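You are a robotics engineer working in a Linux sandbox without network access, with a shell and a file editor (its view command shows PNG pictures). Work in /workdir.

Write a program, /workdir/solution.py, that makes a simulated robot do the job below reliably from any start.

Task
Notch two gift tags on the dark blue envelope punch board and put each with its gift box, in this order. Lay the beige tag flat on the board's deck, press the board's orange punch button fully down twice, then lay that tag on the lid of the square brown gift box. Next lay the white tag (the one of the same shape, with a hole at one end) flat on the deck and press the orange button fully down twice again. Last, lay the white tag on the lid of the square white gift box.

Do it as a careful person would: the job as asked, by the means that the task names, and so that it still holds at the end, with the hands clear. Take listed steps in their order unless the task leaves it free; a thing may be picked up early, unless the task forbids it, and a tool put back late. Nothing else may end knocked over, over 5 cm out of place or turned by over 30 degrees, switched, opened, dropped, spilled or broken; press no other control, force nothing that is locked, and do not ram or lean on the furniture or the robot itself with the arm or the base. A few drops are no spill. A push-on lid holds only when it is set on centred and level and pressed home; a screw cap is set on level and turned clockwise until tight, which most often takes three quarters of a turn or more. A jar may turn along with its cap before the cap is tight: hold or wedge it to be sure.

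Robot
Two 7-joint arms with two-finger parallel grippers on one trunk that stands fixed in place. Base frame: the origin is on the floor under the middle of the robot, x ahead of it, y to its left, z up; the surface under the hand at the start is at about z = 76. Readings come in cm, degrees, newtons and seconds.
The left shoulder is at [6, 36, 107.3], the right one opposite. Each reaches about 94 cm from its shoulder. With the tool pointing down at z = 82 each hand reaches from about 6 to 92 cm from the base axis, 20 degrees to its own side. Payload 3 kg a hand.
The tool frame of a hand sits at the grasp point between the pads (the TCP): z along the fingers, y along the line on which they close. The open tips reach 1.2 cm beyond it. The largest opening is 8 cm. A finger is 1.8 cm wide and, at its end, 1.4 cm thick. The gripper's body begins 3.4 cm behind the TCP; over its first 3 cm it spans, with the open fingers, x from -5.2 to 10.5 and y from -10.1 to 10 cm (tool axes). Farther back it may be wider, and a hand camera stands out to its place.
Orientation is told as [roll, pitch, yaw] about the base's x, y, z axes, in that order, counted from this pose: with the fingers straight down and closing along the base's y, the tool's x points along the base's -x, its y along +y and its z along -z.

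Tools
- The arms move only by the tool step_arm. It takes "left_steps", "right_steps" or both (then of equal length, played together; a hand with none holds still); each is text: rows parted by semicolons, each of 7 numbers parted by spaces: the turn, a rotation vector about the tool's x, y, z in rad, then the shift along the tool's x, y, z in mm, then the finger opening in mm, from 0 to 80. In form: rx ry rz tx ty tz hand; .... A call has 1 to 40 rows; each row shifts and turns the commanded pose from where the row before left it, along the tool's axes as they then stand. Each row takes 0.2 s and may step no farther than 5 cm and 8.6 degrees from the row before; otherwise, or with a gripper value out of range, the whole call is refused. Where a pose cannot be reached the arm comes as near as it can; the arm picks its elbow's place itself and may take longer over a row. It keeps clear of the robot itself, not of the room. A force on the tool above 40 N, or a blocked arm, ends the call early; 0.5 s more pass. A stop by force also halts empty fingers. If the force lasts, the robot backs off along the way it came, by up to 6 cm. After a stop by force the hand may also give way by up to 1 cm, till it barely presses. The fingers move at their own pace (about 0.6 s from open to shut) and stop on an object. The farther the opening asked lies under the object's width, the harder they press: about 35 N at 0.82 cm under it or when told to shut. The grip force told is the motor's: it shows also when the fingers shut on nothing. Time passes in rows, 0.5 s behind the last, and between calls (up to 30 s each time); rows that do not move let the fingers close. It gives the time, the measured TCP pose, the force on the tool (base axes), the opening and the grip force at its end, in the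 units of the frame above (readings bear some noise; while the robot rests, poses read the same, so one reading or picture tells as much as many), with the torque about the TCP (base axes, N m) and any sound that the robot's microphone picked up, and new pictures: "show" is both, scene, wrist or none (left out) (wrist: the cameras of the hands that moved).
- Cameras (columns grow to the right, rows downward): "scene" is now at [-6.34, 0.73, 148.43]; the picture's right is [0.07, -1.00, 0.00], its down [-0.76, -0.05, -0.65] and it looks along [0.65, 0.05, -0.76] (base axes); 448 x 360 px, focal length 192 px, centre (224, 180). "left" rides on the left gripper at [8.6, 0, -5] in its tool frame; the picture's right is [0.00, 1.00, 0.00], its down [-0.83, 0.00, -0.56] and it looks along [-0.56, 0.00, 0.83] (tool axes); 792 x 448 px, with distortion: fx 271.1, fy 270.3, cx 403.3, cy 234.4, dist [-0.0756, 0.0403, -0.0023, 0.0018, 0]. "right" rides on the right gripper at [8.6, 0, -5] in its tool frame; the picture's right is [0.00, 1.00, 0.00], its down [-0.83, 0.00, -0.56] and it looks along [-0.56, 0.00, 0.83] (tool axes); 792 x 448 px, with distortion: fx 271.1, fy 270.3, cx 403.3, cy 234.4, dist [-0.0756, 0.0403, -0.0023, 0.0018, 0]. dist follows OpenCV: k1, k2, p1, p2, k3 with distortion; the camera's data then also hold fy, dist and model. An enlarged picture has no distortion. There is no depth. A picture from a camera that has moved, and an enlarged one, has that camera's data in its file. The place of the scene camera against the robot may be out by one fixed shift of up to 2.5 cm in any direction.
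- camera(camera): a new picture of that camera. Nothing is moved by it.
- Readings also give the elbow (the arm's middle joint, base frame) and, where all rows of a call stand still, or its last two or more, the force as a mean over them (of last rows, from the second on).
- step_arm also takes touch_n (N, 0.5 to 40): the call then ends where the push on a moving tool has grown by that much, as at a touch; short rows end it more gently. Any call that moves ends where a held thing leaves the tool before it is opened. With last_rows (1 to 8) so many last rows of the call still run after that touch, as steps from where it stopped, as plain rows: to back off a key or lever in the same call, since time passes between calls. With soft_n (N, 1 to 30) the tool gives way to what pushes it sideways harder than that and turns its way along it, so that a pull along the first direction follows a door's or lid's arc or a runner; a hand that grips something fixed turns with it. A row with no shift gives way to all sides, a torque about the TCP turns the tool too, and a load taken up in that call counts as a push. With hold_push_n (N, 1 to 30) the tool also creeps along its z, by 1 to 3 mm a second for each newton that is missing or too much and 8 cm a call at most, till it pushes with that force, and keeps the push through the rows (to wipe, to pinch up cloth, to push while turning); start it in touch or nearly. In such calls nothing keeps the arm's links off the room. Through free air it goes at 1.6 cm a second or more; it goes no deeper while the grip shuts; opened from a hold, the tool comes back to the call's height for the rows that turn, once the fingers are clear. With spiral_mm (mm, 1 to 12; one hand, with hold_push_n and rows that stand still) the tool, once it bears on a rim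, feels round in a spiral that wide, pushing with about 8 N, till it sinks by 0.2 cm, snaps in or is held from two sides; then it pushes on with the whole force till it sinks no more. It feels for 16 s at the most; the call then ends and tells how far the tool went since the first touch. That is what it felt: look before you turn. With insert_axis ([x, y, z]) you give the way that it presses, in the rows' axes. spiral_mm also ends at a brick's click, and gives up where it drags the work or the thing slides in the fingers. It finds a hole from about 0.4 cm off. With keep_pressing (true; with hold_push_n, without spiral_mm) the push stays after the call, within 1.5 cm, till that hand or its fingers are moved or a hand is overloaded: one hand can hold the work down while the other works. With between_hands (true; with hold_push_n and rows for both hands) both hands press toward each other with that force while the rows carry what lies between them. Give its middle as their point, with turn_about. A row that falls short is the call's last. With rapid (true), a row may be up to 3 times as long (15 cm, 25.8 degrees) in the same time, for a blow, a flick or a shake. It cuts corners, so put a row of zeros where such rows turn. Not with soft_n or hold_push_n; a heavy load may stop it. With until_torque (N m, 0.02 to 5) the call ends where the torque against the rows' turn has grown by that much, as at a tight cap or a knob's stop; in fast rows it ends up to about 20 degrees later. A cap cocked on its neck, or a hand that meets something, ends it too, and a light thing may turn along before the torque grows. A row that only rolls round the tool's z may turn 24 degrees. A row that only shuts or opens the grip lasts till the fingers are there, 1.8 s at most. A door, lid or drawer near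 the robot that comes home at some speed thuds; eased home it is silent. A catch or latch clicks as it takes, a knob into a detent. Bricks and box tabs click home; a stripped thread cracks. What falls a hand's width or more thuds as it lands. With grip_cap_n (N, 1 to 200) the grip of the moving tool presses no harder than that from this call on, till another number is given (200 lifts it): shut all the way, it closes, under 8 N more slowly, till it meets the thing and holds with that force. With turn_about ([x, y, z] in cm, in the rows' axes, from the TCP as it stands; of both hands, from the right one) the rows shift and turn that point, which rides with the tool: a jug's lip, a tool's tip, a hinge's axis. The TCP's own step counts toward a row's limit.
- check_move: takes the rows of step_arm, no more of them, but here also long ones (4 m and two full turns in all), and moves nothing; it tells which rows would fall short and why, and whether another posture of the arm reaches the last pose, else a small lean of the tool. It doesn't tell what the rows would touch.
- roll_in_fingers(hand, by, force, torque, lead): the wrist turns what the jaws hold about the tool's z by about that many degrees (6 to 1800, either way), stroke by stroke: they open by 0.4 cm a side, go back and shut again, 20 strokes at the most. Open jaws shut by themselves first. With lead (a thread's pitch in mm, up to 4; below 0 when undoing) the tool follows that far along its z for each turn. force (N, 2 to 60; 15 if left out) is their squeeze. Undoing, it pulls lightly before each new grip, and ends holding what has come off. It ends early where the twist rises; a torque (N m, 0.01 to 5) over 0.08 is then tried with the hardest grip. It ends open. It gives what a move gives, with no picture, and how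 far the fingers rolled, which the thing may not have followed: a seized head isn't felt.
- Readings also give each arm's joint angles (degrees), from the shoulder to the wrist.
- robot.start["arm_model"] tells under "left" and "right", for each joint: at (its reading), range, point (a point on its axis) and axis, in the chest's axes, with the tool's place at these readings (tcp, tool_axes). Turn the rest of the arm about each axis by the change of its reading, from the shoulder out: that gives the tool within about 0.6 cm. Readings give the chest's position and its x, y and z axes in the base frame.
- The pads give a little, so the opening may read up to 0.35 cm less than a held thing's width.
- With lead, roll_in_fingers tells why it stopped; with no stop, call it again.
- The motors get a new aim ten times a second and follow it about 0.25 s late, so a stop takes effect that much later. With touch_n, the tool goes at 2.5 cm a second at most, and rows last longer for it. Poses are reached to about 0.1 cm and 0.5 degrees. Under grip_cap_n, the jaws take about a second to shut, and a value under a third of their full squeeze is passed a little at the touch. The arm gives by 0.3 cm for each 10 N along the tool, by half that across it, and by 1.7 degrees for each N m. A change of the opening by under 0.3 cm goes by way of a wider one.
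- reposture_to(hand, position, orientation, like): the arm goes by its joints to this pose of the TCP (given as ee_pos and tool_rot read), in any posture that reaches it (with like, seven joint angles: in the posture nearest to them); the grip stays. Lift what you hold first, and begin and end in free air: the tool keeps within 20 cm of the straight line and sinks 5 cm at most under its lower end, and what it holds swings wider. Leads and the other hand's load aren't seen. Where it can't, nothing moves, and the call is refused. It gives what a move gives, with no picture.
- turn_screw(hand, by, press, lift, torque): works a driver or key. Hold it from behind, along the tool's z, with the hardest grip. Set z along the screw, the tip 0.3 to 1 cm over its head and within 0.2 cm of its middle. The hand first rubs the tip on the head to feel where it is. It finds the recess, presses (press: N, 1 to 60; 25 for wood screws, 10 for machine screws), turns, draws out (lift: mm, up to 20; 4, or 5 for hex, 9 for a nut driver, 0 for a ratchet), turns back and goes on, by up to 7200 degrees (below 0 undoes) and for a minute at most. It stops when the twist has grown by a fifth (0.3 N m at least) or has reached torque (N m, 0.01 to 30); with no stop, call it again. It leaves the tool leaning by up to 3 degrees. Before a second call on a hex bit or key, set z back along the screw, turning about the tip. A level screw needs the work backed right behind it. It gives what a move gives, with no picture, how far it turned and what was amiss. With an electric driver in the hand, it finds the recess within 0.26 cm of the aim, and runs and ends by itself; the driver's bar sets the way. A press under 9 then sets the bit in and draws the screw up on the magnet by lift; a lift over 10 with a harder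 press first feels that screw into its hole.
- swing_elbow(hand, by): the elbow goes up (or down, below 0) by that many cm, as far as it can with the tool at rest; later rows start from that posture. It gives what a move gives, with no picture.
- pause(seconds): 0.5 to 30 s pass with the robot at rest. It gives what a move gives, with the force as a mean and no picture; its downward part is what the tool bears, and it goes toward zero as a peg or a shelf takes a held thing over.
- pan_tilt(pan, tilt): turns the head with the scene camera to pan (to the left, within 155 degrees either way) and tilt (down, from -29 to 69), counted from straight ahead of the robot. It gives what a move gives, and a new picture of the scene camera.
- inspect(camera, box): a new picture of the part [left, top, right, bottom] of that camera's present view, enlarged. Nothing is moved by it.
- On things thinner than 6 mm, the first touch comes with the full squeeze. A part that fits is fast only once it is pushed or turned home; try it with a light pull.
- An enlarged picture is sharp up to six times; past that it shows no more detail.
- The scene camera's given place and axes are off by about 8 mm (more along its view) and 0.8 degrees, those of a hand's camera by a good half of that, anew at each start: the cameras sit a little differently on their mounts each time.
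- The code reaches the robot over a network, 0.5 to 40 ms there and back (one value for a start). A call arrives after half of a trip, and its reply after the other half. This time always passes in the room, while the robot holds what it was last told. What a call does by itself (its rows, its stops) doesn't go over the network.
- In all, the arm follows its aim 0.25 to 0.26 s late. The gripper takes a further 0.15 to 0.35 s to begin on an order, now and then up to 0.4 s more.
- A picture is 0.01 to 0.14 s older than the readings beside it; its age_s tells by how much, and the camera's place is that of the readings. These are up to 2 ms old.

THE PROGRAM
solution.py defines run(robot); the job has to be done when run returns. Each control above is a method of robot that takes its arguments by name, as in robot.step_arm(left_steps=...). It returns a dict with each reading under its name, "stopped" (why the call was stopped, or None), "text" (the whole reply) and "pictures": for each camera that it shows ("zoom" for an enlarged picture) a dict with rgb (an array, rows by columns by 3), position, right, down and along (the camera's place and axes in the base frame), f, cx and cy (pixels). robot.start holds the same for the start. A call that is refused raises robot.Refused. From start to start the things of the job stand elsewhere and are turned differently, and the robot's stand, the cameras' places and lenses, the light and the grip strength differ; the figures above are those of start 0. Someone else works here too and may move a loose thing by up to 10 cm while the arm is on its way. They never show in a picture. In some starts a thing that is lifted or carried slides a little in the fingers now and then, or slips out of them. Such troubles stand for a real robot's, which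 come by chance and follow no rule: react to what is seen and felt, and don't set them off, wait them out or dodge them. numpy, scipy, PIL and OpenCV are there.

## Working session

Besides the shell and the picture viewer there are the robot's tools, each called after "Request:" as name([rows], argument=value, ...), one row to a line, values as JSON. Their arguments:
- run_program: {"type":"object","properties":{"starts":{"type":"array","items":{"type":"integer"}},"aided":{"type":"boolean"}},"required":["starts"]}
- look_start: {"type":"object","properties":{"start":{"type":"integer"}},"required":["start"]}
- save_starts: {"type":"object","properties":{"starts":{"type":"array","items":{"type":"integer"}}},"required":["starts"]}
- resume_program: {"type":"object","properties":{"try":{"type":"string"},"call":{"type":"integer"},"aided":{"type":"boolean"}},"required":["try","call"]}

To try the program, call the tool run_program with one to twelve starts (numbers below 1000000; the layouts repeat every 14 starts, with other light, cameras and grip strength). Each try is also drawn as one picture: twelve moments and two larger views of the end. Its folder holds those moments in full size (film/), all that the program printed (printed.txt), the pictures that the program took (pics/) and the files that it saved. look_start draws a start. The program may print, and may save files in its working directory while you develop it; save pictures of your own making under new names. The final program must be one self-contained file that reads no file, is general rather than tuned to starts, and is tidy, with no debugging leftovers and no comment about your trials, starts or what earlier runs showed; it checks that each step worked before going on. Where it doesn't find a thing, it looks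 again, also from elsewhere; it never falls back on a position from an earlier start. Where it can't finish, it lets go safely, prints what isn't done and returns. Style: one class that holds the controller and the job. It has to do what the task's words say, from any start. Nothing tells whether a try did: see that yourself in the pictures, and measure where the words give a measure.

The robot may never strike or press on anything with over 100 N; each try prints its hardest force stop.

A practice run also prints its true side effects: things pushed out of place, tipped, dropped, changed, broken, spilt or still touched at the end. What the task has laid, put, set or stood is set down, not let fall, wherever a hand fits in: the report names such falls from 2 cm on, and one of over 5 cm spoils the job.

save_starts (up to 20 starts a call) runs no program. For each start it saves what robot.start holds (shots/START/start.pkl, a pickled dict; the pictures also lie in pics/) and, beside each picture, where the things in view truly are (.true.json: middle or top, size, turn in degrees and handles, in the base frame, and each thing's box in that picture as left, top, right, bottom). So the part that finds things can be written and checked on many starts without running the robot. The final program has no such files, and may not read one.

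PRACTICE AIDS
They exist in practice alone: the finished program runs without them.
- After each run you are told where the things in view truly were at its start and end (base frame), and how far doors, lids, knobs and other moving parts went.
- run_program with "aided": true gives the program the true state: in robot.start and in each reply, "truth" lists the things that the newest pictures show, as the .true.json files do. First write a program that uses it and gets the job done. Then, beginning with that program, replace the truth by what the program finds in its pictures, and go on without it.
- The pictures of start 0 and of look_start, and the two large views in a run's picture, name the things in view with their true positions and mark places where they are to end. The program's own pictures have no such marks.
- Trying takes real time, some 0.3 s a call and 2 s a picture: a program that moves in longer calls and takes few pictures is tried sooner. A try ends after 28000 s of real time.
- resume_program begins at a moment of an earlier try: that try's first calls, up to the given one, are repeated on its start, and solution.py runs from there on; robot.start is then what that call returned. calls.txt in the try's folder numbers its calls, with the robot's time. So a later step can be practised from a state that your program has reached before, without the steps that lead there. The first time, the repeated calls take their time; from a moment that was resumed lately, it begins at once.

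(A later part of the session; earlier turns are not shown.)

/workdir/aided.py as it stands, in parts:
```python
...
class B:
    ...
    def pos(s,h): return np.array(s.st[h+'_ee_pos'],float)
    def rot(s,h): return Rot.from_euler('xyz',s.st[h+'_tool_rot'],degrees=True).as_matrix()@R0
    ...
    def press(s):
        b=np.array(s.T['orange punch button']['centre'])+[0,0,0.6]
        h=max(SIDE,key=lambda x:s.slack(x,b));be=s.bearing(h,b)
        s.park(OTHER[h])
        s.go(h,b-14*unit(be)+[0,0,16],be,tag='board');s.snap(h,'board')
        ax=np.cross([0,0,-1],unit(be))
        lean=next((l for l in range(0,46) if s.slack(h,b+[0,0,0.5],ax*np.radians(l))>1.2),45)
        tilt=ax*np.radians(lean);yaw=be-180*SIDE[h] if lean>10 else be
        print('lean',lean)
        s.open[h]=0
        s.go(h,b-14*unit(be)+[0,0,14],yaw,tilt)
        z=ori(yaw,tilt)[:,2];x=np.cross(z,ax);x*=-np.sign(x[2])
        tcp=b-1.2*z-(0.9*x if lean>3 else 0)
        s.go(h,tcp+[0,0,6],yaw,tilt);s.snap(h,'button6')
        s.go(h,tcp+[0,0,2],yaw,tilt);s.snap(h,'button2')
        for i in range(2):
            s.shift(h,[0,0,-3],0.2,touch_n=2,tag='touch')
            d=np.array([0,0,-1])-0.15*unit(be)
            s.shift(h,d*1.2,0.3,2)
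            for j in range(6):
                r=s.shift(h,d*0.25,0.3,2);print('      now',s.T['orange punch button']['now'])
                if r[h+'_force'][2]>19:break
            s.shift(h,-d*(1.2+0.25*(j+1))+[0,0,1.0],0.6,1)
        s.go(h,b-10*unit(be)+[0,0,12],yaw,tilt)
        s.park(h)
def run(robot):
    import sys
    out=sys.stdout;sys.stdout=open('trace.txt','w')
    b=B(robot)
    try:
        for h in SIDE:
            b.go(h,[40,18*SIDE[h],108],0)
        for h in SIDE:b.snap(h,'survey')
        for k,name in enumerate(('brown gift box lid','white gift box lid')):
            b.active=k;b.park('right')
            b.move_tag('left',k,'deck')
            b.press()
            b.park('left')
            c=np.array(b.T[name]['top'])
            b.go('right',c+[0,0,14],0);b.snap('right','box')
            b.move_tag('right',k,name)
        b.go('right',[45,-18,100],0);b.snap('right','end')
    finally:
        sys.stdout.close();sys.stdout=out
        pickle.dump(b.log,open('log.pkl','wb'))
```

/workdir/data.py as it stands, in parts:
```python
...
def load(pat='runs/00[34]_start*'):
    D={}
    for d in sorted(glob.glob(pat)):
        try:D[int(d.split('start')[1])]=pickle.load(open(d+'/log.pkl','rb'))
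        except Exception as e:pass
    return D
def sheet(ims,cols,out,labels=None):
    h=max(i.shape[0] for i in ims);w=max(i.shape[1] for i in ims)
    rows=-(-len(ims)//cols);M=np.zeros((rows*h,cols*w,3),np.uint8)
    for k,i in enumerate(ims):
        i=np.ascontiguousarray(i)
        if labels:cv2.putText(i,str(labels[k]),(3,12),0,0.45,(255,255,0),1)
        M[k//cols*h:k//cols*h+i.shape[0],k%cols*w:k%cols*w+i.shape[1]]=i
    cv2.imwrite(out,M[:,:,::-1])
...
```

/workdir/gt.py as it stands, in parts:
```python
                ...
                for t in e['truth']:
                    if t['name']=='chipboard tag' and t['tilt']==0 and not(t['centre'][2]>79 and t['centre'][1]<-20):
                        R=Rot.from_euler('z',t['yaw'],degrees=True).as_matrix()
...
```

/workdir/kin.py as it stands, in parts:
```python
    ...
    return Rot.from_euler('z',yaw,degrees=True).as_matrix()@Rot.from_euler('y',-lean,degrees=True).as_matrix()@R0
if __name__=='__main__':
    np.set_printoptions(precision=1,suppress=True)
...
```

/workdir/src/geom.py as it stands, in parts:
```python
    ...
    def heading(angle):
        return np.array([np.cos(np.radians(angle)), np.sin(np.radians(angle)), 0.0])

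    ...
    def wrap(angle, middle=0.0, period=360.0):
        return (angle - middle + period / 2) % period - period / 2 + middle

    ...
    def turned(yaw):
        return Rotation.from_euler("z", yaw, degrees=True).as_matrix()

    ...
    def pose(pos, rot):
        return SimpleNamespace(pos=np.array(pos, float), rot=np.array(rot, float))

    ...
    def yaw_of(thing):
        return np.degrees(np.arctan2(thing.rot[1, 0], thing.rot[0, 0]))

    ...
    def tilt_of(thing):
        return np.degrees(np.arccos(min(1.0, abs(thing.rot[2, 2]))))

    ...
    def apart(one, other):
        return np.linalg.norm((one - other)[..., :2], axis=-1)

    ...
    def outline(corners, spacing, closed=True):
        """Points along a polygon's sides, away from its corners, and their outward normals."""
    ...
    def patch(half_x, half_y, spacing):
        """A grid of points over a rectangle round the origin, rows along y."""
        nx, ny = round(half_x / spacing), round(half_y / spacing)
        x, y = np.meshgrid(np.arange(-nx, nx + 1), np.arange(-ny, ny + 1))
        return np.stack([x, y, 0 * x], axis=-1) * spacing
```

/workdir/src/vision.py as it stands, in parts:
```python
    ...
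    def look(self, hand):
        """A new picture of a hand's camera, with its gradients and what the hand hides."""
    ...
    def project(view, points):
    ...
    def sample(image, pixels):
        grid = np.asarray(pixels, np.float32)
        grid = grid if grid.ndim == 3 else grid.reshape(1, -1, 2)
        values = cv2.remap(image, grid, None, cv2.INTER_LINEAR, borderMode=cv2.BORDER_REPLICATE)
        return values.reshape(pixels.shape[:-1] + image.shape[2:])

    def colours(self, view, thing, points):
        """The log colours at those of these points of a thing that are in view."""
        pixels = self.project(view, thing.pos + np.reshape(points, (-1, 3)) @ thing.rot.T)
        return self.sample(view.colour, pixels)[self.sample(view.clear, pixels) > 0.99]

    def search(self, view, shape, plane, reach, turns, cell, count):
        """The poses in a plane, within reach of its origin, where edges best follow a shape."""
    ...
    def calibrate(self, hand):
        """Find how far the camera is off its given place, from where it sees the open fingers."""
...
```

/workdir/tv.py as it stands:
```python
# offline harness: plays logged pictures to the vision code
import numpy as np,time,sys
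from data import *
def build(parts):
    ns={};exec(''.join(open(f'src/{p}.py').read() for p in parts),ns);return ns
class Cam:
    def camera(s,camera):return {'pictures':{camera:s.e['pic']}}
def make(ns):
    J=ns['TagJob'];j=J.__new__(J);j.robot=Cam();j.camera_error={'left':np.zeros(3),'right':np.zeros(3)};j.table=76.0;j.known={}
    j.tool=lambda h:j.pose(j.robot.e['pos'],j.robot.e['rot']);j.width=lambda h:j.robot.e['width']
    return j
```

View /workdir/v/a.png

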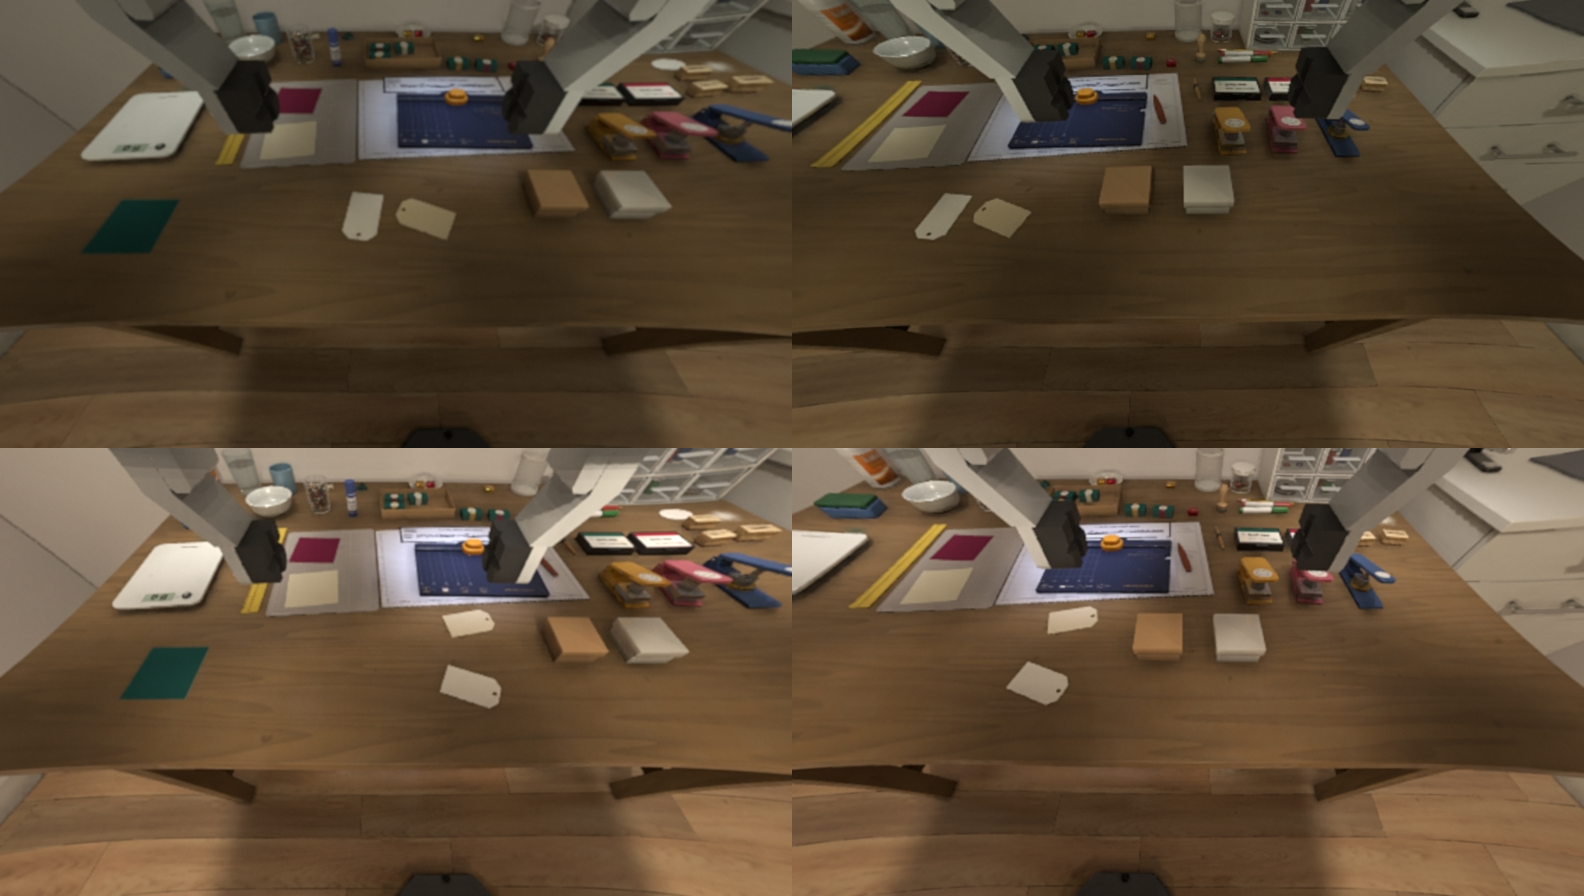

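```bash
cd /workdir && cat > t2.py <<'EOF'
from tv import *
ns=build(['head','geom','vision']);globals().update({k:v for k,v in ns.items() if k.isupper()})
D=load();G=pickle.load(open('gt.pkl','rb'))
np.set_printoptions(precision=2,suppress=True)
def cal(j,s):
    for h in ('left','right'):
        j.robot.e=[e for e in D[s] if e['hand']==h][0];j.calibrate(h)
def tags(j,view,around,reach,heights,cell,count):
    shape=j.outline(TAG,0.3);found=[]
    for h in heights:
        plane=j.pose([around[0],around[1],76+h],np.eye(3))
        for g in j.search(view,shape,plane,reach,range(0,360,8),cell,count):
            fits=[j.fit(view,shape,j.pose(g.pos,g.rot@j.turned(t)),FIT_LEVEL) for t in (0,180)]
            f=max(fits,key=lambda f:f.support)
            ring=np.array([j.heading(a) for a in range(0,360,30)])
            a=j.colours(view,f,np.array(EYELET)+0.75*ring);b=j.colours(view,f,np.array(EYELET)+0.15*ring)
            f.eye=(a.mean(0)-b.mean(0)) if len(a) and len(b) else np.full(3,np.nan)
            ins=j.colours(view,f,j.patch(2.5,2,0.5))
            f.std=ins.std(0).mean() if len(ins) else np.nan
            f.other=min(x.support for x in fits)
            found.append(f)
    return sorted(found,key=lambda f:-f.support)
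if __name__=='__main__':
  for s in sorted(D):
    j=make(ns);cal(j,s)
    for e in D[s][:2]:
        j.robot.e=e;t=time.time();v=j.look(e['hand'])
        F=tags(j,v,[55,5],36,[0.2],0.3,8)
        T=[t for t in e['truth'] if t['name']=='chipboard tag']
        out=[]
        for f in F[:4]:
            m=min(T,key=lambda t:j.apart(np.array(t['centre']),f.pos))
            d=f.pos-m['centre']-[0,0,0.1]
            out.append((f'OK {np.round(d,1)} {j.wrap(j.yaw_of(f)-m["yaw"],0,180):.0f}' if np.linalg.norm(d)<2.5 else f'fp {np.round(f.pos)}')+f' s{f.support:.2f} v{f.seen:.1f} e{f.eye.mean():.2f} d{f.std:.2f}')
        print(s,e['hand'][0],' | '.join(out),round(time.time()-t,1))
EOF
python3 t2.py
```

```text
1 l OK [-0.2  0.1  0.2] -0 s0.97 v1.0 e0.46 d0.03 | OK [-0.5 -0.3  0.4] 0 s0.96 v1.0 e0.43 d0.03 | fp [80. -5. 76.] s0.75 v0.8 e0.12 d0.48 | fp [ 51. -22.  78.] s0.69 v1.0 e-0.04 d0.18 1.3
1 r OK [ 0.  -0.3  0.4] -0 s0.96 v1.0 e0.44 d0.02 | OK [-0.1 -1.1  0.8] -1 s0.94 v1.0 e0.34 d0.03 | fp [69.  9. 76.] s0.69 v0.7 e-0.04 d0.05 | fp [88.  1. 76.] s0.67 v0.7 e0.01 d0.10 1.2
2 l OK [-1.  -0.4  0.9] -1 s0.95 v1.0 e0.20 d0.02 | OK [-0.8 -0.1  0.6] 0 s0.94 v1.0 e0.18 d0.02 | fp [ 75. -15.  76.] s0.76 v0.5 e-0.16 d0.07 | fp [87. 37. 77.] s0.63 v0.9 e0.04 d0.04 1.3
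2 r OK [-0.9 -1.3  0.4] 0 s0.95 v1.0 e0.35 d0.02 | OK [-0.6 -0.8  0.2] 1 s0.95 v1.0 e0.25 d0.03 | fp [ 62. -23.  75.] s0.59 v1.0 e-0.06 d0.06 | fp [ 66. -23.  75.] s0.59 v1.0 e-0.07 d0.05 1.4
3 l OK [-0.3 -0.1  0.5] 1 s0.96 v1.0 e0.21 d0.03 | OK [-0.8 -0.4  0.8] -0 s0.95 v1.0 e0.19 d0.03 | fp [ 62. -24.  77.] s0.67 v1.0 e-0.03 d0.18 | fp [ 84. -21.  76.] s0.65 v0.6 e-0.03 d0.28 1.5
3 r OK [-0.5 -0.6  0.7] 0 s0.95 v1.0 e0.30 d0.03 | OK [-1.  -1.1  1.1] 0 s0.94 v1.0 e0.17 d0.04 | fp [ 62. -28.  75.] s0.62 v1.0 e-0.07 d0.05 | fp [ 66. -28.  75.] s0.59 v1.0 e-0.07 d0.06 1.4
4 l OK [-0.3  0.1  0.3] -0 s0.97 v1.0 e0.49 d0.02 | OK [-0.6  0.1  0.5] 1 s0.95 v1.0 e0.26 d0.04 | fp [78. 33. 77.] s0.68 v0.7 e-0.00 d0.02 | fp [77. 35. 76.] s0.67 v0.7 enan d0.03 1.3
4 r OK [-0.2 -0.2  0.3] -0 s0.96 v1.0 e0.58 d0.02 | OK [-0.6 -0.5  0.7] 1 s0.95 v1.0 e0.23 d0.05 | fp [89. -9. 75.] s0.66 v1.0 e-0.03 d0.11 | fp [ 52. -20.  78.] s0.64 v1.0 e0.04 d0.08 1.4
5 l OK [-0.3  0.1  0.7] -0 s0.96 v1.0 e0.29 d0.03 | OK [-0.7 -0.   0.9] -0 s0.95 v1.0 e0.34 d0.05 | fp [ 56. -23.  78.] s0.67 v1.0 e-0.07 d0.18 | fp [ 79. -21.  77.] s0.61 v0.7 e-0.00 d0.30 1.5
5 r OK [-0.6 -0.4  0.3] 0 s0.95 v1.0 e0.34 d0.03 | OK [-0.9 -0.6  0.4] -0 s0.95 v1.0 e0.28 d0.05 | fp [72.  9. 76.] s0.69 v0.7 enan d0.10 | fp [92.  2. 76.] s0.64 v0.7 e-0.04 d0.09 1.5
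6 l OK [-0.4 -0.1  0.4] 0 s0.96 v1.0 e0.40 d0.02 | OK [-0.3  0.2  0.2] -0 s0.96 v1.0 e0.41 d0.02 | fp [ 56. -23.  78.] s0.71 v1.0 e-0.01 d0.17 | fp [ 79. -21.  76.] s0.61 v0.7 e-0.01 d0.31 1.3
6 r OK [-0.7 -0.1  0.4] -0 s0.95 v1.0 e0.51 d0.02 | OK [-1.  -0.7  0.8] -0 s0.94 v1.0 e0.43 d0.03 | fp [72. 10. 76.] s0.68 v0.7 enan d0.11 | fp [ 89. -10.  77.] s0.68 v1.0 e-0.05 d0.09 1.4
7 l OK [-0.8  0.1  0.3] -0 s0.96 v1.0 e0.35 d0.03 | OK [-0.7  0.3  0.2] -0 s0.95 v1.0 e0.33 d0.03 | fp [ 51. -23.  77.] s0.68 v1.0 e-0.04 d0.18 | fp [76. 34. 76.] s0.58 v0.8 e-0.00 d0.03 1.2
7 r OK [-0.3  0.   0.8] -1 s0.96 v1.0 e0.23 d0.04 | OK [-0.5 -0.5  1.3] -1 s0.96 v1.0 e0.33 d0.02 | fp [88.  1. 76.] s0.75 v0.8 e-0.04 d0.10 | fp [80.  1. 76.] s0.69 v0.8 e-0.16 d0.44 1.4
8 l OK [-0.3  0.2  0.6] 0 s0.95 v1.0 e0.29 d0.02 | OK [-0.9  0.2  1.1] -0 s0.94 v1.0 e0.14 d0.06 | fp [ 56. -23.  77.] s0.69 v1.0 e-0.03 d0.16 | fp [ 78. -21.  76.] s0.61 v0.7 e-0.04 d0.26 1.4
8 r OK [-0.3 -0.1  0.4] 0 s0.97 v1.0 e0.41 d0.02 | OK [-0.7 -0.4  0.7] -0 s0.95 v1.0 e0.33 d0.06 | fp [ 90. -10.  77.] s0.72 v1.0 e-0.03 d0.10 | fp [72. 10. 76.] s0.70 v0.8 e0.01 d0.09 1.5
9 l OK [-0.8  0.2  0.4] -0 s0.96 v1.0 e0.28 d0.04 | OK [-0.6  0.5  0.2] -0 s0.95 v1.0 e0.38 d0.04 | fp [ 56. -23.  77.] s0.67 v1.0 e-0.03 d0.17 | fp [ 78. -20.  76.] s0.63 v0.7 enan d0.29 1.2
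9 r OK [-0.4 -0.2  0.4] 0 s0.96 v1.0 e0.36 d0.04 | OK [-0.9 -0.7  0.8] 0 s0.94 v1.0 e0.26 d0.04 | fp [ 56. -28.  75.] s0.57 v1.0 e-0.08 d0.03 | fp [85.  1. 76.] s0.53 v0.7 e-0.17 d0.37 1.4
10 l OK [-0.6  0.3  0.6] -0 s0.96 v1.0 e0.31 d0.03 | OK [-0.9  0.4  0.4] 0 s0.94 v1.0 e0.09 d0.05 | fp [ 75. -11.  76.] s0.74 v0.6 enan d0.16 | fp [ 62. -24.  76.] s0.69 v1.0 e-0.05 d0.18 1.0
10 r OK [-0.3 -0.7  0.9] -1 s0.95 v1.0 e0.38 d0.03 | OK [-0.6 -0.7  0.8] -1 s0.93 v1.0 e0.18 d0.05 | fp [76.  8. 76.] s0.71 v0.6 e0.06 d0.16 | fp [ 63. -21.  77.] s0.70 v1.0 e-0.01 d0.04 1.0
11 l OK [-0.1 -0.1  0.5] 0 s0.97 v1.0 e0.61 d0.02 | OK [-0.2  0.1  0.6] 0 s0.96 v1.0 e0.40 d0.02 | fp [ 62. -23.  77.] s0.69 v1.0 e-0.05 d0.18 | fp [ 75. -20.  76.] s0.54 v0.9 e-0.10 d0.04 1.4
11 r OK [-0.6 -0.5  0.4] 0 s0.97 v1.0 e0.51 d0.02 | OK [-0.7 -0.2  0.3] -0 s0.96 v1.0 e0.42 d0.02 | fp [73. 17. 76.] s0.71 v0.6 enan d0.06 | fp [ 61. -20.  77.] s0.69 v1.0 e0.01 d0.04 1.4
12 l OK [-0.3  0.2  0.5] -1 s0.97 v1.0 e0.44 d0.02 | OK [-0.5  0.1  0.3] -0 s0.95 v1.0 e0.25 d0.05 | fp [ 51. -23.  78.] s0.66 v1.0 e0.01 d0.17 | fp [81. 18. 77.] s0.62 v1.0 e-0.00 d0.05 1.1
12 r OK [ 0.2 -0.6  0.5] -1 s0.96 v1.0 e0.47 d0.02 | OK [ 0.  -0.6  0.4] -0 s0.95 v1.0 e0.27 d0.06 | fp [88. -3. 76.] s0.70 v0.8 e-0.04 d0.10 | fp [ 89. -10.  75.] s0.68 v1.0 e-0.02 d0.11 0.9
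13 l OK [-0.6 -0.1  0.4] 1 s0.96 v1.0 e0.50 d0.03 | OK [-0.4  0.3  0.2] 1 s0.95 v1.0 e0.38 d0.04 | fp [ 87. -31.  76.] s0.75 v1.0 e-0.04 d0.09 | fp [ 56. -17.  77.] s0.71 v1.0 e0.03 d0.17 1.0
13 r OK [-0.2 -0.8  0.2] 0 s0.96 v1.0 e0.49 d0.03 | OK [-0.2 -0.4  0.3] 1 s0.96 v1.0 e0.47 d0.03 | fp [ 89. -30.  76.] s0.72 v1.0 e0.12 d0.06 | fp [75. 15. 76.] s0.69 v0.7 enan d0.04 0.9
```

```bash
cd /workdir && cat > t3.py <<'EOF'
from t2 import *
from collections import defaultdict
rng=np.random.default_rng(0);R=defaultdict(list)
for s in sorted(D):
    j=make(ns);cal(j,s)
    for e in D[s]:
        if e['name'] not in('taghover','taglow','laid_deck','laid_brow','laid_whit','lost'):continue
        T=[t for t in e['truth'] if t['name']=='chipboard tag']
        if not T:continue
        m=min(T,key=lambda t:j.apart(np.array(t['centre']),e['pos']));c=np.array(m['centre'])+[0,0,.1]
        if j.apart(c,e['pos'])>12:continue
        j.robot.e=e;t=time.time();v=j.look(e['hand'])
        F=tags(j,v,c+rng.uniform(-1,1,3),3,[c[2]-76+rng.uniform(-.5,.5)],0.15,3)
        lvl={0:'table',1:'deck',4:'lid'}[round(c[2]-76.2)]
        if not F: print(s,e['name'],'none');continue
        f=F[0];d=f.pos-c
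        g=j.fit(v,j.outline(TAG,0.3),j.pose([*f.pos[:2],c[2]],f.rot),FIT_ON_PLANE);d2=g.pos-c
        fr=j.fit(v,j.outline(TAG,0.3),f,FIT_FREE)
        r=[*d,j.wrap(j.yaw_of(f)-m['yaw'],0,180),f.support,f.seen,f.eye.mean(),f.std,*d2[:2],g.support,j.tilt_of(fr),f.support-f.other]
        R[e['name'],lvl].append(r)
        if np.linalg.norm(d)>0.6 or f.support<0.8 or not f.eye.mean()>0.15:print(s,e['name'],lvl,np.round(r,2),m['tilt'],c)
np.set_printoptions(linewidth=200)
for k,r in R.items():
    r=np.array(r);print(k,len(r));print('  mean',np.nanmean(r,0));print('  min ',np.nanmin(r,0));print('  max ',np.nanmax(r,0))
EOF
python3 t3.py
```

```text
2 laid_whit lid [-0.1  -0.17  0.05  0.38  0.56  1.    0.82  0.01 -0.08 -0.17  0.56  3.07
  0.17] 0 [ 60.1 -21.8  79.9]
3 lost deck [-0.14 -0.4   0.99  2.55  0.71  1.    0.56  0.14 -0.37 -0.35  0.62  8.54
  0.13] 9 [ 69.4 -13.9  76.9]
3 taghover deck [-0.19 -0.26  0.92  2.39  0.69  1.    0.44  0.13 -0.12 -0.03  0.67  8.63
  0.2 ] 9 [ 69.4 -13.9  76.9]
3 taglow deck [ 0.1  -0.16  0.39  2.8   0.5   1.   -0.18  0.16  0.03 -0.08  0.39  9.39
  0.07] 9 [ 69.4 -13.9  76.9]
3 laid_whit lid [-0.8   0.79  1.13  0.21  0.52  1.   -0.52  0.05 -0.56  1.03  0.37  2.4
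  0.06] 0 [ 59.8 -26.9  79.9]
4 laid_whit lid [-0.02 -0.03 -0.12 -0.19  0.59  1.    0.34  0.01 -0.07 -0.02  0.56  2.24
  0.14] 0 [ 50.2 -27.   79.9]
5 laid_whit lid [-0.09 -0.07 -0.2  -0.02  0.6   1.    0.4   0.05 -0.14 -0.1   0.54  1.4
  0.18] 0 [ 54.9 -26.9  79.9]
6 taglow table [-0.    1.56  0.18 -0.34  0.66  0.84  0.07  0.1   0.11  1.04  0.7   1.51
  0.16] 0 [47.2 -4.6 76.2]
6 laid_whit lid [-0.16  0.06 -0.16  0.03  0.61  1.    0.61  0.05 -0.22  0.05  0.56  1.29
  0.18] 0 [ 55.  -27.   79.9]
7 laid_whit lid [-0.04  0.12 -0.01 -0.49  0.57  1.    0.47  0.01 -0.05  0.12  0.57  2.69
  0.13] 0 [ 50.  -27.   79.9]
8 laid_whit lid [-0.08  0.08 -0.16 -0.11  0.65  1.    0.52  0.05 -0.14  0.08  0.62  1.2
  0.21] 0 [ 55.  -27.   79.9]
9 laid_whit lid [-0.09 -0.07 -0.19  0.42  0.59  1.    0.69  0.05 -0.15 -0.08  0.54  2.01
  0.19] 0 [ 54.7 -27.   79.9]
11 taglow table [ 0.89  0.89  0.02 -0.47  0.98  0.8   1.    0.16  0.89  0.87  0.98  0.16
  0.27] 0 [50.8 -2.5 76.2]
11 laid_whit lid [-0.15  0.03 -0.19  0.27  0.62  1.    0.46  0.05 -0.2   0.    0.56  1.69
  0.18] 0 [ 60.  -27.   79.9]
12 laid_whit lid [-0.01 -0.15  0.07 -0.14  0.54  1.    0.79  0.01  0.02 -0.13  0.54  4.04
  0.17] 0 [ 50.1 -26.9  79.9]
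13 laid_whit lid [-0.08 -0.08 -0.04 -0.43  0.58  1.    0.72  0.02 -0.1  -0.07  0.58  2.66
  0.17] 0 [ 54.9 -22.   79.9]
('taghover', 'table') 31
  mean [-0.04  0.03 -0.01 -0.02  0.97  1.    0.77  0.03 -0.04  0.04  0.96  0.87  0.28]
  min  [-0.22 -0.26 -0.13 -0.74  0.95  1.    0.58  0.01 -0.19 -0.25  0.91  0.17  0.26]
  max  [0.16 0.21 0.12 0.69 0.98 1.   1.15 0.06 0.16 0.22 0.98 1.78 0.29]
('taglow', 'table') 31
  mean [-0.01  0.06 -0.12 -0.03  0.96  0.98  0.95  0.12 -0.01  0.08  0.86  0.48  0.27]
  min  [-0.41 -0.12 -0.24 -0.6   0.66  0.75  0.07  0.04 -0.44 -0.14  0.64  0.15  0.16]
  max  [0.89 1.56 0.18 0.8  0.99 1.   1.2  0.19 0.89 1.04 0.98 1.51 0.46]
('laid_deck', 'deck') 26
  mean [-0.05  0.14  0.09 -0.09  0.96  1.    1.03  0.14 -0.05  0.11  0.94  0.84  0.27]
  min  [-0.21 -0.13 -0.17 -0.55  0.9   1.    0.67  0.11 -0.21 -0.18  0.81  0.12  0.19]
  max  [0.1  0.29 0.3  0.38 0.98 1.   1.5  0.19 0.1  0.27 0.98 1.91 0.29]
('taghover', 'deck') 29
  mean [-0.01 -0.08  0.14  0.06  0.96  1.    1.01  0.13 -0.   -0.05  0.94  1.23  0.27]
  min  [-0.21 -0.26 -0.15 -0.81  0.69  1.    0.44  0.09 -0.22 -0.3   0.67  0.27  0.2 ]
  max  [0.18 0.07 0.92 2.39 0.98 1.   1.31 0.16 0.19 0.11 0.98 8.63 0.29]
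('taglow', 'deck') 29
  mean [-0.   -0.05 -0.1   0.1   0.95  1.    1.24  0.28 -0.01 -0.08  0.86  0.78  0.25]
  min  [-0.15 -0.26 -0.29 -0.81  0.5   1.   -0.18  0.16 -0.18 -0.35  0.39  0.07  0.07]
  max  [0.15 0.12 0.39 2.8  0.98 1.   1.67 0.33 0.15 0.14 0.98 9.39 0.29]
('laid_brow', 'lid') 13
  mean [-0.05  0.02 -0.12  0.01  0.95  1.    0.71  0.02 -0.09  0.02  0.92  0.97  0.24]
  min  [-0.19 -0.2  -0.23 -0.46  0.93  1.    0.49  0.   -0.27 -0.19  0.87  0.33  0.21]
  max  [0.04 0.19 0.01 0.65 0.97 1.   0.92 0.03 0.01 0.19 0.95 1.7  0.26]
('laid_whit', 'lid') 12
  mean [-0.14  0.05  0.   -0.05  0.6   1.    0.48  0.03 -0.15  0.07  0.57  2.12  0.16]
  min  [-0.8  -0.17 -0.2  -0.58  0.52  1.   -0.52  0.01 -0.56 -0.17  0.37  0.75  0.06]
  max  [-0.01  0.79  1.13  0.42  0.83  1.    0.82  0.05  0.02  1.03  0.81  4.04  0.21]
('lost', 'deck') 3
  mean [-0.16 -0.21  0.45  0.97  0.88  1.    0.8   0.1  -0.18 -0.12  0.84  3.32  0.22]
  min  [-0.24 -0.4  -0.01  0.18  0.71  1.    0.56  0.03 -0.37 -0.35  0.62  0.7   0.13]
  max  [-0.09  0.05  0.99  2.55  0.97  1.    0.94  0.14 -0.09  0.06  0.97  8.54  0.27]
('lost', 'table') 2
  mean [ 0.02  0.2  -0.06  0.29  0.97  1.    0.68  0.03  0.03  0.22  0.96  1.47  0.28]
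  min  [-0.01  0.19 -0.08  0.22  0.96  1.    0.63  0.03 -0.01  0.2   0.95  1.09  0.27]
  max  [ 0.05  0.22 -0.04  0.35  0.98  1.    0.72  0.04  0.07  0.24  0.97  1.85  0.29]
('taghover', 'lid') 1
  mean [-0.08  0.09  0.03 -0.32  0.95  1.    0.66  0.06 -0.06  0.09  0.95  1.2   0.28]
  min  [-0.08  0.09  0.03 -0.32  0.95  1.    0.66  0.06 -0.06  0.09  0.95  1.2   0.28]
  max  [-0.08  0.09  0.03 -0.32  0.95  1.    0.66  0.06 -0.06  0.09  0.95  1.2   0.28]
('taglow', 'lid') 1
  mean [-0.07  0.04 -0.03 -0.4   0.94  1.    1.11  0.08 -0.08  0.04  0.94  0.92  0.28]
  min  [-0.07  0.04 -0.03 -0.4   0.94  1.    1.11  0.08 -0.08  0.04  0.94  0.92  0.28]
  max  [-0.07  0.04 -0.03 -0.4   0.94  1.    1.11  0.08 -0.08  0.04  0.94  0.92  0.28]
```

```bash
cd /workdir && cat > t4.py <<'EOF'
from t2 import *
np.set_printoptions(linewidth=200)
for s in sorted(D):
    j=make(ns);cal(j,s)
    T=D[s][1]['T'];L={k:np.array(T[k+' gift box lid']['top']) for k in('brown','white')};b=np.array(T['orange punch button']['centre'])
    for e in D[s][:2]:
        j.robot.e=e;t=time.time();v=j.look(e['hand'])
        shape=j.outline(LID,0.3)
        F=sorted([j.fit(v,shape,g,FIT_ON_PLANE) for g in j.search(v,shape,j.pose([55,-5,79.7],np.eye(3)),36,range(0,90,6),0.3,10)],key=lambda f:-f.support)
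        out=[]
        for f in F[:4]:
            k=min(L,key=lambda k:j.apart(L[k],f.pos));d=f.pos-L[k]
            c=j.colours(v,f,j.patch(3,3,0.5));m=np.median(c,0)
            out.append((f'{k} {np.round(d[:2],1)} {j.wrap(j.yaw_of(f),0,90):.0f}' if np.linalg.norm(d)<3 else f'fp {np.round(f.pos[:2])}')+f' s{f.support:.2f} v{f.seen:.1f} d{c.std(0).mean():.2f} {m[1]:.1f} {m[0]-m[1]:.2f} {m[1]-m[2]:.2f}')
        print(s,e['hand'][0],' | '.join(out))
print()
for s in sorted(D):
    j=make(ns);cal(j,s)
    T=D[s][1]['T'];b=np.array(T['orange punch button']['centre']);out=[]
    for e in D[s][:2]+[e for e in D[s] if e['name'] in('board','laid_deck')][:2]:
        j.robot.e=e;t=time.time();v=j.look(e['hand'])
        shape=j.outline(BOARD,0.5)
        F=sorted([j.fit(v,shape,g,FIT_ON_PLANE) for g in j.search(v,shape,j.pose([70,0,77.2],np.eye(3)),25,range(-40,41,3),0.4,5)],key=lambda f:-f.support)
        f=F[0];d=f.pos+f.rot@BUTTON-b
        out.append(f'{e["name"][:5]} {np.round(d[:2],1)} {j.yaw_of(f):.0f} s{f.support:.2f} v{f.seen:.1f} n{F[1].support if len(F)>1 else 0:.2f}')
    print(s,' | '.join(out))
EOF
python3 t4.py
```

```text
1 l brown [-0.3  0.2] 0 s0.87 v1.0 d0.04 4.5 0.20 0.37 | white [-0.3  0.4] 1 s0.82 v1.0 d0.03 5.0 0.02 0.12 | fp [72.  8.] s0.58 v1.0 d0.14 4.0 -0.10 -0.30 | fp [64.  8.] s0.55 v1.0 d0.08 4.0 -0.09 -0.28
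1 r brown [-0.2 -0. ] -0 s0.90 v1.0 d0.04 4.4 0.24 0.38 | white [-0.3  0.1] -0 s0.86 v1.0 d0.02 4.9 0.05 0.12 | fp [ 77. -34.] s0.78 v0.7 d0.74 4.9 0.05 0.13 | fp [65.  5.] s0.70 v0.7 d0.09 3.9 -0.07 -0.30
2 l fp [ 72. -12.] s0.82 v0.5 d0.07 4.6 0.07 0.10 | brown [-0.6  0. ] -0 s0.81 v1.0 d0.01 4.5 0.25 0.41 | fp [ 88. -30.] s0.78 v0.5 d0.12 4.9 0.04 0.11 | fp [ 86. -39.] s0.65 v1.0 d0.77 5.1 0.06 0.07
2 r brown [-0.4 -0.3] 0 s0.87 v1.0 d0.01 4.5 0.25 0.43 | fp [72. 10.] s0.73 v0.6 d0.15 3.8 -0.07 -0.26 | white [-0.2 -0.2] 0 s0.67 v1.0 d0.09 4.7 0.07 0.18 | fp [ 87. -32.] s0.66 v1.0 d0.83 4.8 0.02 0.13
3 l brown [ 0.1 -0.2] 2 s0.71 v1.0 d0.05 4.6 0.16 0.30 | fp [ 72. -17.] s0.67 v0.9 d0.06 4.7 -0.02 0.01 | fp [ 87. -33.] s0.63 v1.0 d0.80 5.0 -0.02 0.06 | fp [73. -9.] s0.63 v0.6 d0.14 3.8 -0.09 -0.25
3 r brown [-0.2  0.1] 0 s0.88 v1.0 d0.06 4.6 0.22 0.34 | fp [ 87. -34.] s0.69 v0.9 d0.75 5.0 0.03 0.10 | white [-0.2  0.2] 1 s0.66 v1.0 d0.10 4.8 0.05 0.09 | fp [ 90. -18.] s0.66 v1.0 d0.05 4.8 0.04 0.03
4 l brown [-0.3  0.2] 1 s0.82 v1.0 d0.04 4.6 0.28 0.38 | white [-0.2  0.4] 2 s0.73 v1.0 d0.02 5.1 0.08 0.11 | fp [ 63. -16.] s0.60 v1.0 d0.08 5.0 0.08 0.04 | fp [60. 16.] s0.60 v1.0 d0.06 5.1 0.03 -0.08
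4 r brown [-0.1  0.1] 0 s0.89 v1.0 d0.04 4.6 0.27 0.38 | white [-0.1  0.2] 0 s0.81 v1.0 d0.03 5.1 0.07 0.10 | fp [ 77. -34.] s0.80 v0.8 d0.79 4.9 0.01 0.06 | fp [ 81. -18.] s0.63 v1.0 d0.03 4.7 0.07 0.05
5 l brown [-0.  -0.3] 2 s0.67 v1.0 d0.02 4.4 0.26 0.41 | fp [68.  8.] s0.65 v1.0 d0.14 3.9 -0.09 -0.31 | fp [ 68. -17.] s0.63 v1.0 d0.08 4.5 0.06 0.08 | white [ 0.2 -0.4] 2 s0.60 v1.0 d0.06 4.8 0.07 0.16
5 r brown [-0.5 -0.1] 0 s0.91 v1.0 d0.02 4.6 0.18 0.37 | white [-0.4  0. ] 0 s0.83 v1.0 d0.06 5.0 -0.00 0.12 | fp [68.  5.] s0.75 v0.7 d0.15 4.0 -0.16 -0.36 | fp [ 85. -18.] s0.63 v1.0 d0.04 4.8 -0.01 0.04
6 l brown [-0.4  0.2] -0 s0.92 v1.0 d0.02 4.6 0.23 0.38 | white [-0.5  0.3] 0 s0.84 v1.0 d0.06 5.1 0.04 0.12 | fp [68. -9.] s0.63 v0.7 d0.11 3.8 -0.05 -0.23 | fp [65. 16.] s0.61 v1.0 d0.07 5.1 -0.00 -0.03
6 r brown [-0.7  0.2] -0 s0.92 v1.0 d0.02 4.5 0.27 0.40 | white [-0.8  0.4] 0 s0.86 v1.0 d0.06 5.0 0.08 0.14 | fp [67.  6.] s0.73 v0.7 d0.15 3.9 -0.04 -0.30 | fp [ 67. -19.] s0.61 v1.0 d0.08 4.7 0.08 0.07
7 l white [-0.8  0.6] 1 s0.82 v1.0 d0.02 5.3 0.01 0.10 | brown [-0.8  0.4] 1 s0.80 v1.0 d0.04 4.7 0.21 0.37 | fp [69.  8.] s0.62 v1.0 d0.07 4.3 -0.15 -0.39 | fp [59. 23.] s0.58 v1.0 d0.03 5.0 0.03 0.08
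7 r brown [-0.1  0.3] -0 s0.87 v1.0 d0.04 4.6 0.27 0.42 | white [-0.3  0.4] -0 s0.76 v1.0 d0.03 5.2 0.07 0.14 | fp [ 81. -18.] s0.63 v1.0 d0.04 4.8 0.08 0.08 | fp [ 78. -33.] s0.55 v0.7 d0.46 5.0 0.05 0.10
8 l brown [-0.3  0.1] 1 s0.73 v1.0 d0.02 4.6 0.31 0.41 | fp [ 82. -32.] s0.67 v1.0 d0.74 4.9 0.08 0.10 | fp [ 67. -16.] s0.63 v1.0 d0.07 4.7 0.12 0.08 | white [-0.1  0.1] 2 s0.55 v1.0 d0.05 5.0 0.11 0.14
8 r brown [-0.4  0.1] -0 s0.93 v1.0 d0.02 4.7 0.27 0.38 | white [-0.6  0.3] -0 s0.84 v1.0 d0.05 5.2 0.06 0.11 | fp [ 81. -34.] s0.79 v0.7 d0.79 5.1 0.03 0.07 | fp [68.  6.] s0.74 v0.7 d0.14 4.1 -0.07 -0.36
9 l brown [-0.8  0.6] 0 s0.90 v1.0 d0.02 4.8 0.22 0.31 | white [-0.8  0.8] 1 s0.81 v1.0 d0.05 5.2 0.03 0.05 | fp [ 81. -31.] s0.64 v1.0 d0.76 5.2 0.01 0.06 | fp [67. -8.] s0.62 v0.7 d0.11 4.0 -0.06 -0.27
9 r brown [-0.4  0.1] 0 s0.88 v1.0 d0.02 4.7 0.27 0.35 | white [-0.3  0.2] 1 s0.80 v1.0 d0.05 5.1 0.07 0.08 | fp [68.  6.] s0.73 v0.6 d0.13 4.1 -0.03 -0.32 | fp [ 82. -33.] s0.73 v0.7 d0.77 5.0 0.08 0.09
10 l brown [-0.5  0.5] 1 s0.86 v1.0 d0.05 4.8 0.29 0.41 | fp [72. -8.] s0.76 v0.5 d0.14 3.9 0.02 -0.18 | white [-0.4  0.7] 2 s0.70 v1.0 d0.10 5.1 0.10 0.16 | fp [ 72. -16.] s0.65 v0.9 d0.07 4.9 0.10 0.09
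10 r brown [-0.3 -0.2] -1 s0.78 v1.0 d0.05 4.8 0.30 0.41 | fp [73.  5.] s0.71 v0.5 d0.15 4.2 -0.02 -0.30 | fp [ 86. -37.] s0.71 v0.8 d0.74 5.2 0.05 0.09 | fp [ 90. -19.] s0.65 v1.0 d0.05 5.0 0.09 0.07
11 l fp [ 73. -16.] s0.74 v0.7 d0.06 4.8 0.05 0.08 | fp [73.  8.] s0.67 v1.0 d0.15 4.2 -0.08 -0.32 | fp [ 87. -32.] s0.64 v0.9 d0.78 5.1 0.02 0.08 | brown [ 0.1 -0.1] 2 s0.63 v1.0 d0.06 4.8 0.23 0.39
11 r brown [-0.7  0.1] 0 s0.84 v1.0 d0.06 4.8 0.22 0.39 | fp [69. 12.] s0.77 v0.6 d0.15 5.1 -0.01 -0.03 | white [-0.4  0.3] -0 s0.69 v1.0 d0.08 5.0 0.04 0.14 | fp [ 86. -33.] s0.66 v1.0 d0.85 5.2 0.01 0.09
12 l white [-0.4  0.4] 1 s0.80 v1.0 d0.03 5.4 0.01 0.09 | brown [-0.5  0.3] 1 s0.78 v1.0 d0.04 4.8 0.21 0.36 | fp [60. 16.] s0.61 v1.0 d0.06 5.4 -0.02 -0.04 | fp [72.  8.] s0.60 v1.0 d0.10 4.4 -0.10 -0.32
12 r brown [ 0.  -0.2] -0 s0.91 v1.0 d0.04 4.8 0.23 0.38 | fp [ 78. -34.] s0.82 v0.7 d0.75 5.2 0.03 0.11 | white [-0.  -0.1] -0 s0.78 v1.0 d0.03 5.3 0.04 0.11 | fp [ 79. -34.] s0.67 v0.7 d0.38 5.2 0.03 0.12
13 l brown [-0.5  0.4] 1 s0.89 v1.0 d0.03 4.5 0.24 0.38 | white [-0.5  0.5] 1 s0.82 v1.0 d0.04 5.0 0.05 0.12 | fp [ 67. -11.] s0.67 v0.9 d0.11 4.8 0.05 0.06 | fp [ 81. -26.] s0.63 v1.0 d0.82 4.9 0.03 0.09
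13 r brown [-0.2 -0.3] 0 s0.89 v1.0 d0.03 4.6 0.24 0.37 | fp [70. 10.] s0.69 v0.7 d0.06 4.1 -0.08 -0.36 | white [-0.1 -0.2] 0 s0.69 v1.0 d0.04 5.1 0.04 0.11 | fp [ 86. -14.] s0.65 v1.0 d0.04 5.1 0.04 0.04

1 surve [0.  0.3] 0 s0.72 v0.9 n0.67 | surve [-2.3  0.3] 3 s0.69 v0.8 n0.61 | laid_ [ 0.2 -0.1] -0 s0.62 v0.8 n0.46 | board [ 0.  -0.2] -1 s0.67 v1.0 n0.57
2 surve [-1.1 -0.1] -0 s0.66 v0.8 n0.57 | surve [-1.  -0.3] 1 s0.71 v0.7 n0.67 | laid_ [-1.  -6.4] 4 s0.52 v0.8 n0.35 | board [-0. -0.] -1 s0.55 v1.0 n0.52
3 surve [-0.5  0.2] 0 s0.74 v0.7 n0.74 | surve [0.6 0. ] -0 s0.77 v0.8 n0.65 | laid_ [0.1 0.3] 0 s0.71 v0.9 n0.57 | board [-0.9 -7.4] 4 s0.60 v1.0 n0.48
4 surve [-1.9 -7. ] 4 s0.76 v0.8 n0.75 | surve [-2.8  8.3] 4 s0.63 v0.8 n0.62 | laid_ [0.2 0.3] 0 s0.78 v0.8 n0.51 | board [-1.  -7.5] 4 s0.61 v1.0 n0.60
5 surve [-1.5 -7.8] 4 s0.77 v0.8 n0.66 | surve [-3.5  7.6] 4 s0.68 v0.8 n0.64 | laid_ [-0.   0.2] -0 s0.90 v0.8 n0.51 | board [-2.1  7.6] 4 s0.59 v0.9 n0.35
6 surve [-0.9  0.1] -0 s0.78 v0.7 n0.75 | surve [-1.3  0. ] -0 s0.79 v0.8 n0.67 | laid_ [0.2 0.3] -0 s0.80 v0.8 n0.47 | board [-0.3 -0.2] -0 s0.73 v1.0 n0.58
7 surve [-1.3  0.3] -0 s0.86 v0.8 n0.69 | surve [-1.6 -7.9] 3 s0.61 v1.0 n0.59 | laid_ [0.2 0.6] 0 s0.71 v0.8 n0.41 | board [-1.1 -7.4] 4 s0.61 v1.0 n0.45
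8 surve [-0.6  0.1] -0 s0.72 v0.8 n0.72 | surve [-3.1  8. ] 4 s0.67 v0.8 n0.64 | laid_ [0.2 0.2] -0 s0.80 v0.8 n0.46 | board [-2.1  7.9] 4 s0.59 v0.9 n0.45
9 surve [-1.4  0.5] -0 s0.87 v0.7 n0.72 | surve [-3.4  8.1] 5 s0.65 v0.8 n0.65 | laid_ [0.3 0.6] 0 s0.76 v0.8 n0.44 | board [-2.3  7.7] 5 s0.59 v0.9 n0.55
10 surve [-1.2  0.5] 0 s0.75 v0.7 n0.74 | surve [-0.5 -0.6] -1 s0.67 v0.8 n0.67 | laid_ [0.2 0.8] 0 s0.77 v0.7 n0.49 | board [-1.1 -7.6] 4 s0.61 v1.0 n0.58
11 surve [-1.5 -7.4] 5 s0.73 v0.7 n0.72 | surve [-0.2 -0. ] 0 s0.80 v0.7 n0.69 | laid_ [ 0.  -0.3] 0 s0.60 v0.7 n0.40 | board [-2.3  7.7] 5 s0.58 v0.9 n0.50
12 surve [-2.  -7.1] 4 s0.74 v0.8 n0.65 | surve [ 1.2 -0.4] -0 s0.65 v0.8 n0.64 | laid_ [0.2 0.1] 0 s0.67 v0.8 n0.45 | board [-1.8  7.7] 4 s0.62 v0.9 n0.46
13 surve [-1.2  0.4] -0 s0.85 v0.8 n0.74 | surve [-3.   7.4] 5 s0.65 v0.8 n0.65 | laid_ [0.1 0.7] 0 s0.74 v0.8 n0.50 | board [-0.1  0.3] -0 s0.71 v1.0 n0.55
```

```bash
cd /workdir && cat > t5.py <<'EOF'
from t2 import *
ims=[];lab=[]
for s in (2,4,11):
    j=make(ns);cal(j,s)
    T=D[s][1]['T'];b=np.array(T['orange punch button']['centre'])
    for e in D[s][1:2]+[e for e in D[s] if e['name'] in('board','laid_deck')][:2]:
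        j.robot.e=e;v=j.look(e['hand'])
        c=np.r_[b[:2]-BUTTON[:2],77.2]
        P=c+j.patch(16,12.5,0.06)@j.turned(-90).T
        px=j.project(v,P[::-1]);im=j.sample(e['pic']['rgb'],px).copy()
        for x,y in j.outline(BOARD,0.5)[0][:,:2]:
            cv2.circle(im,(int(round((-y+16)/0.06)),int(round((12.5-x)/0.06))),1,(0,255,0),-1)
        ims.append(im);lab.append(f'{s} {e["name"]}')
sheet(ims,3,'v/a.png',lab)
EOF
python3 t5.py
```

```text
(no output)
```

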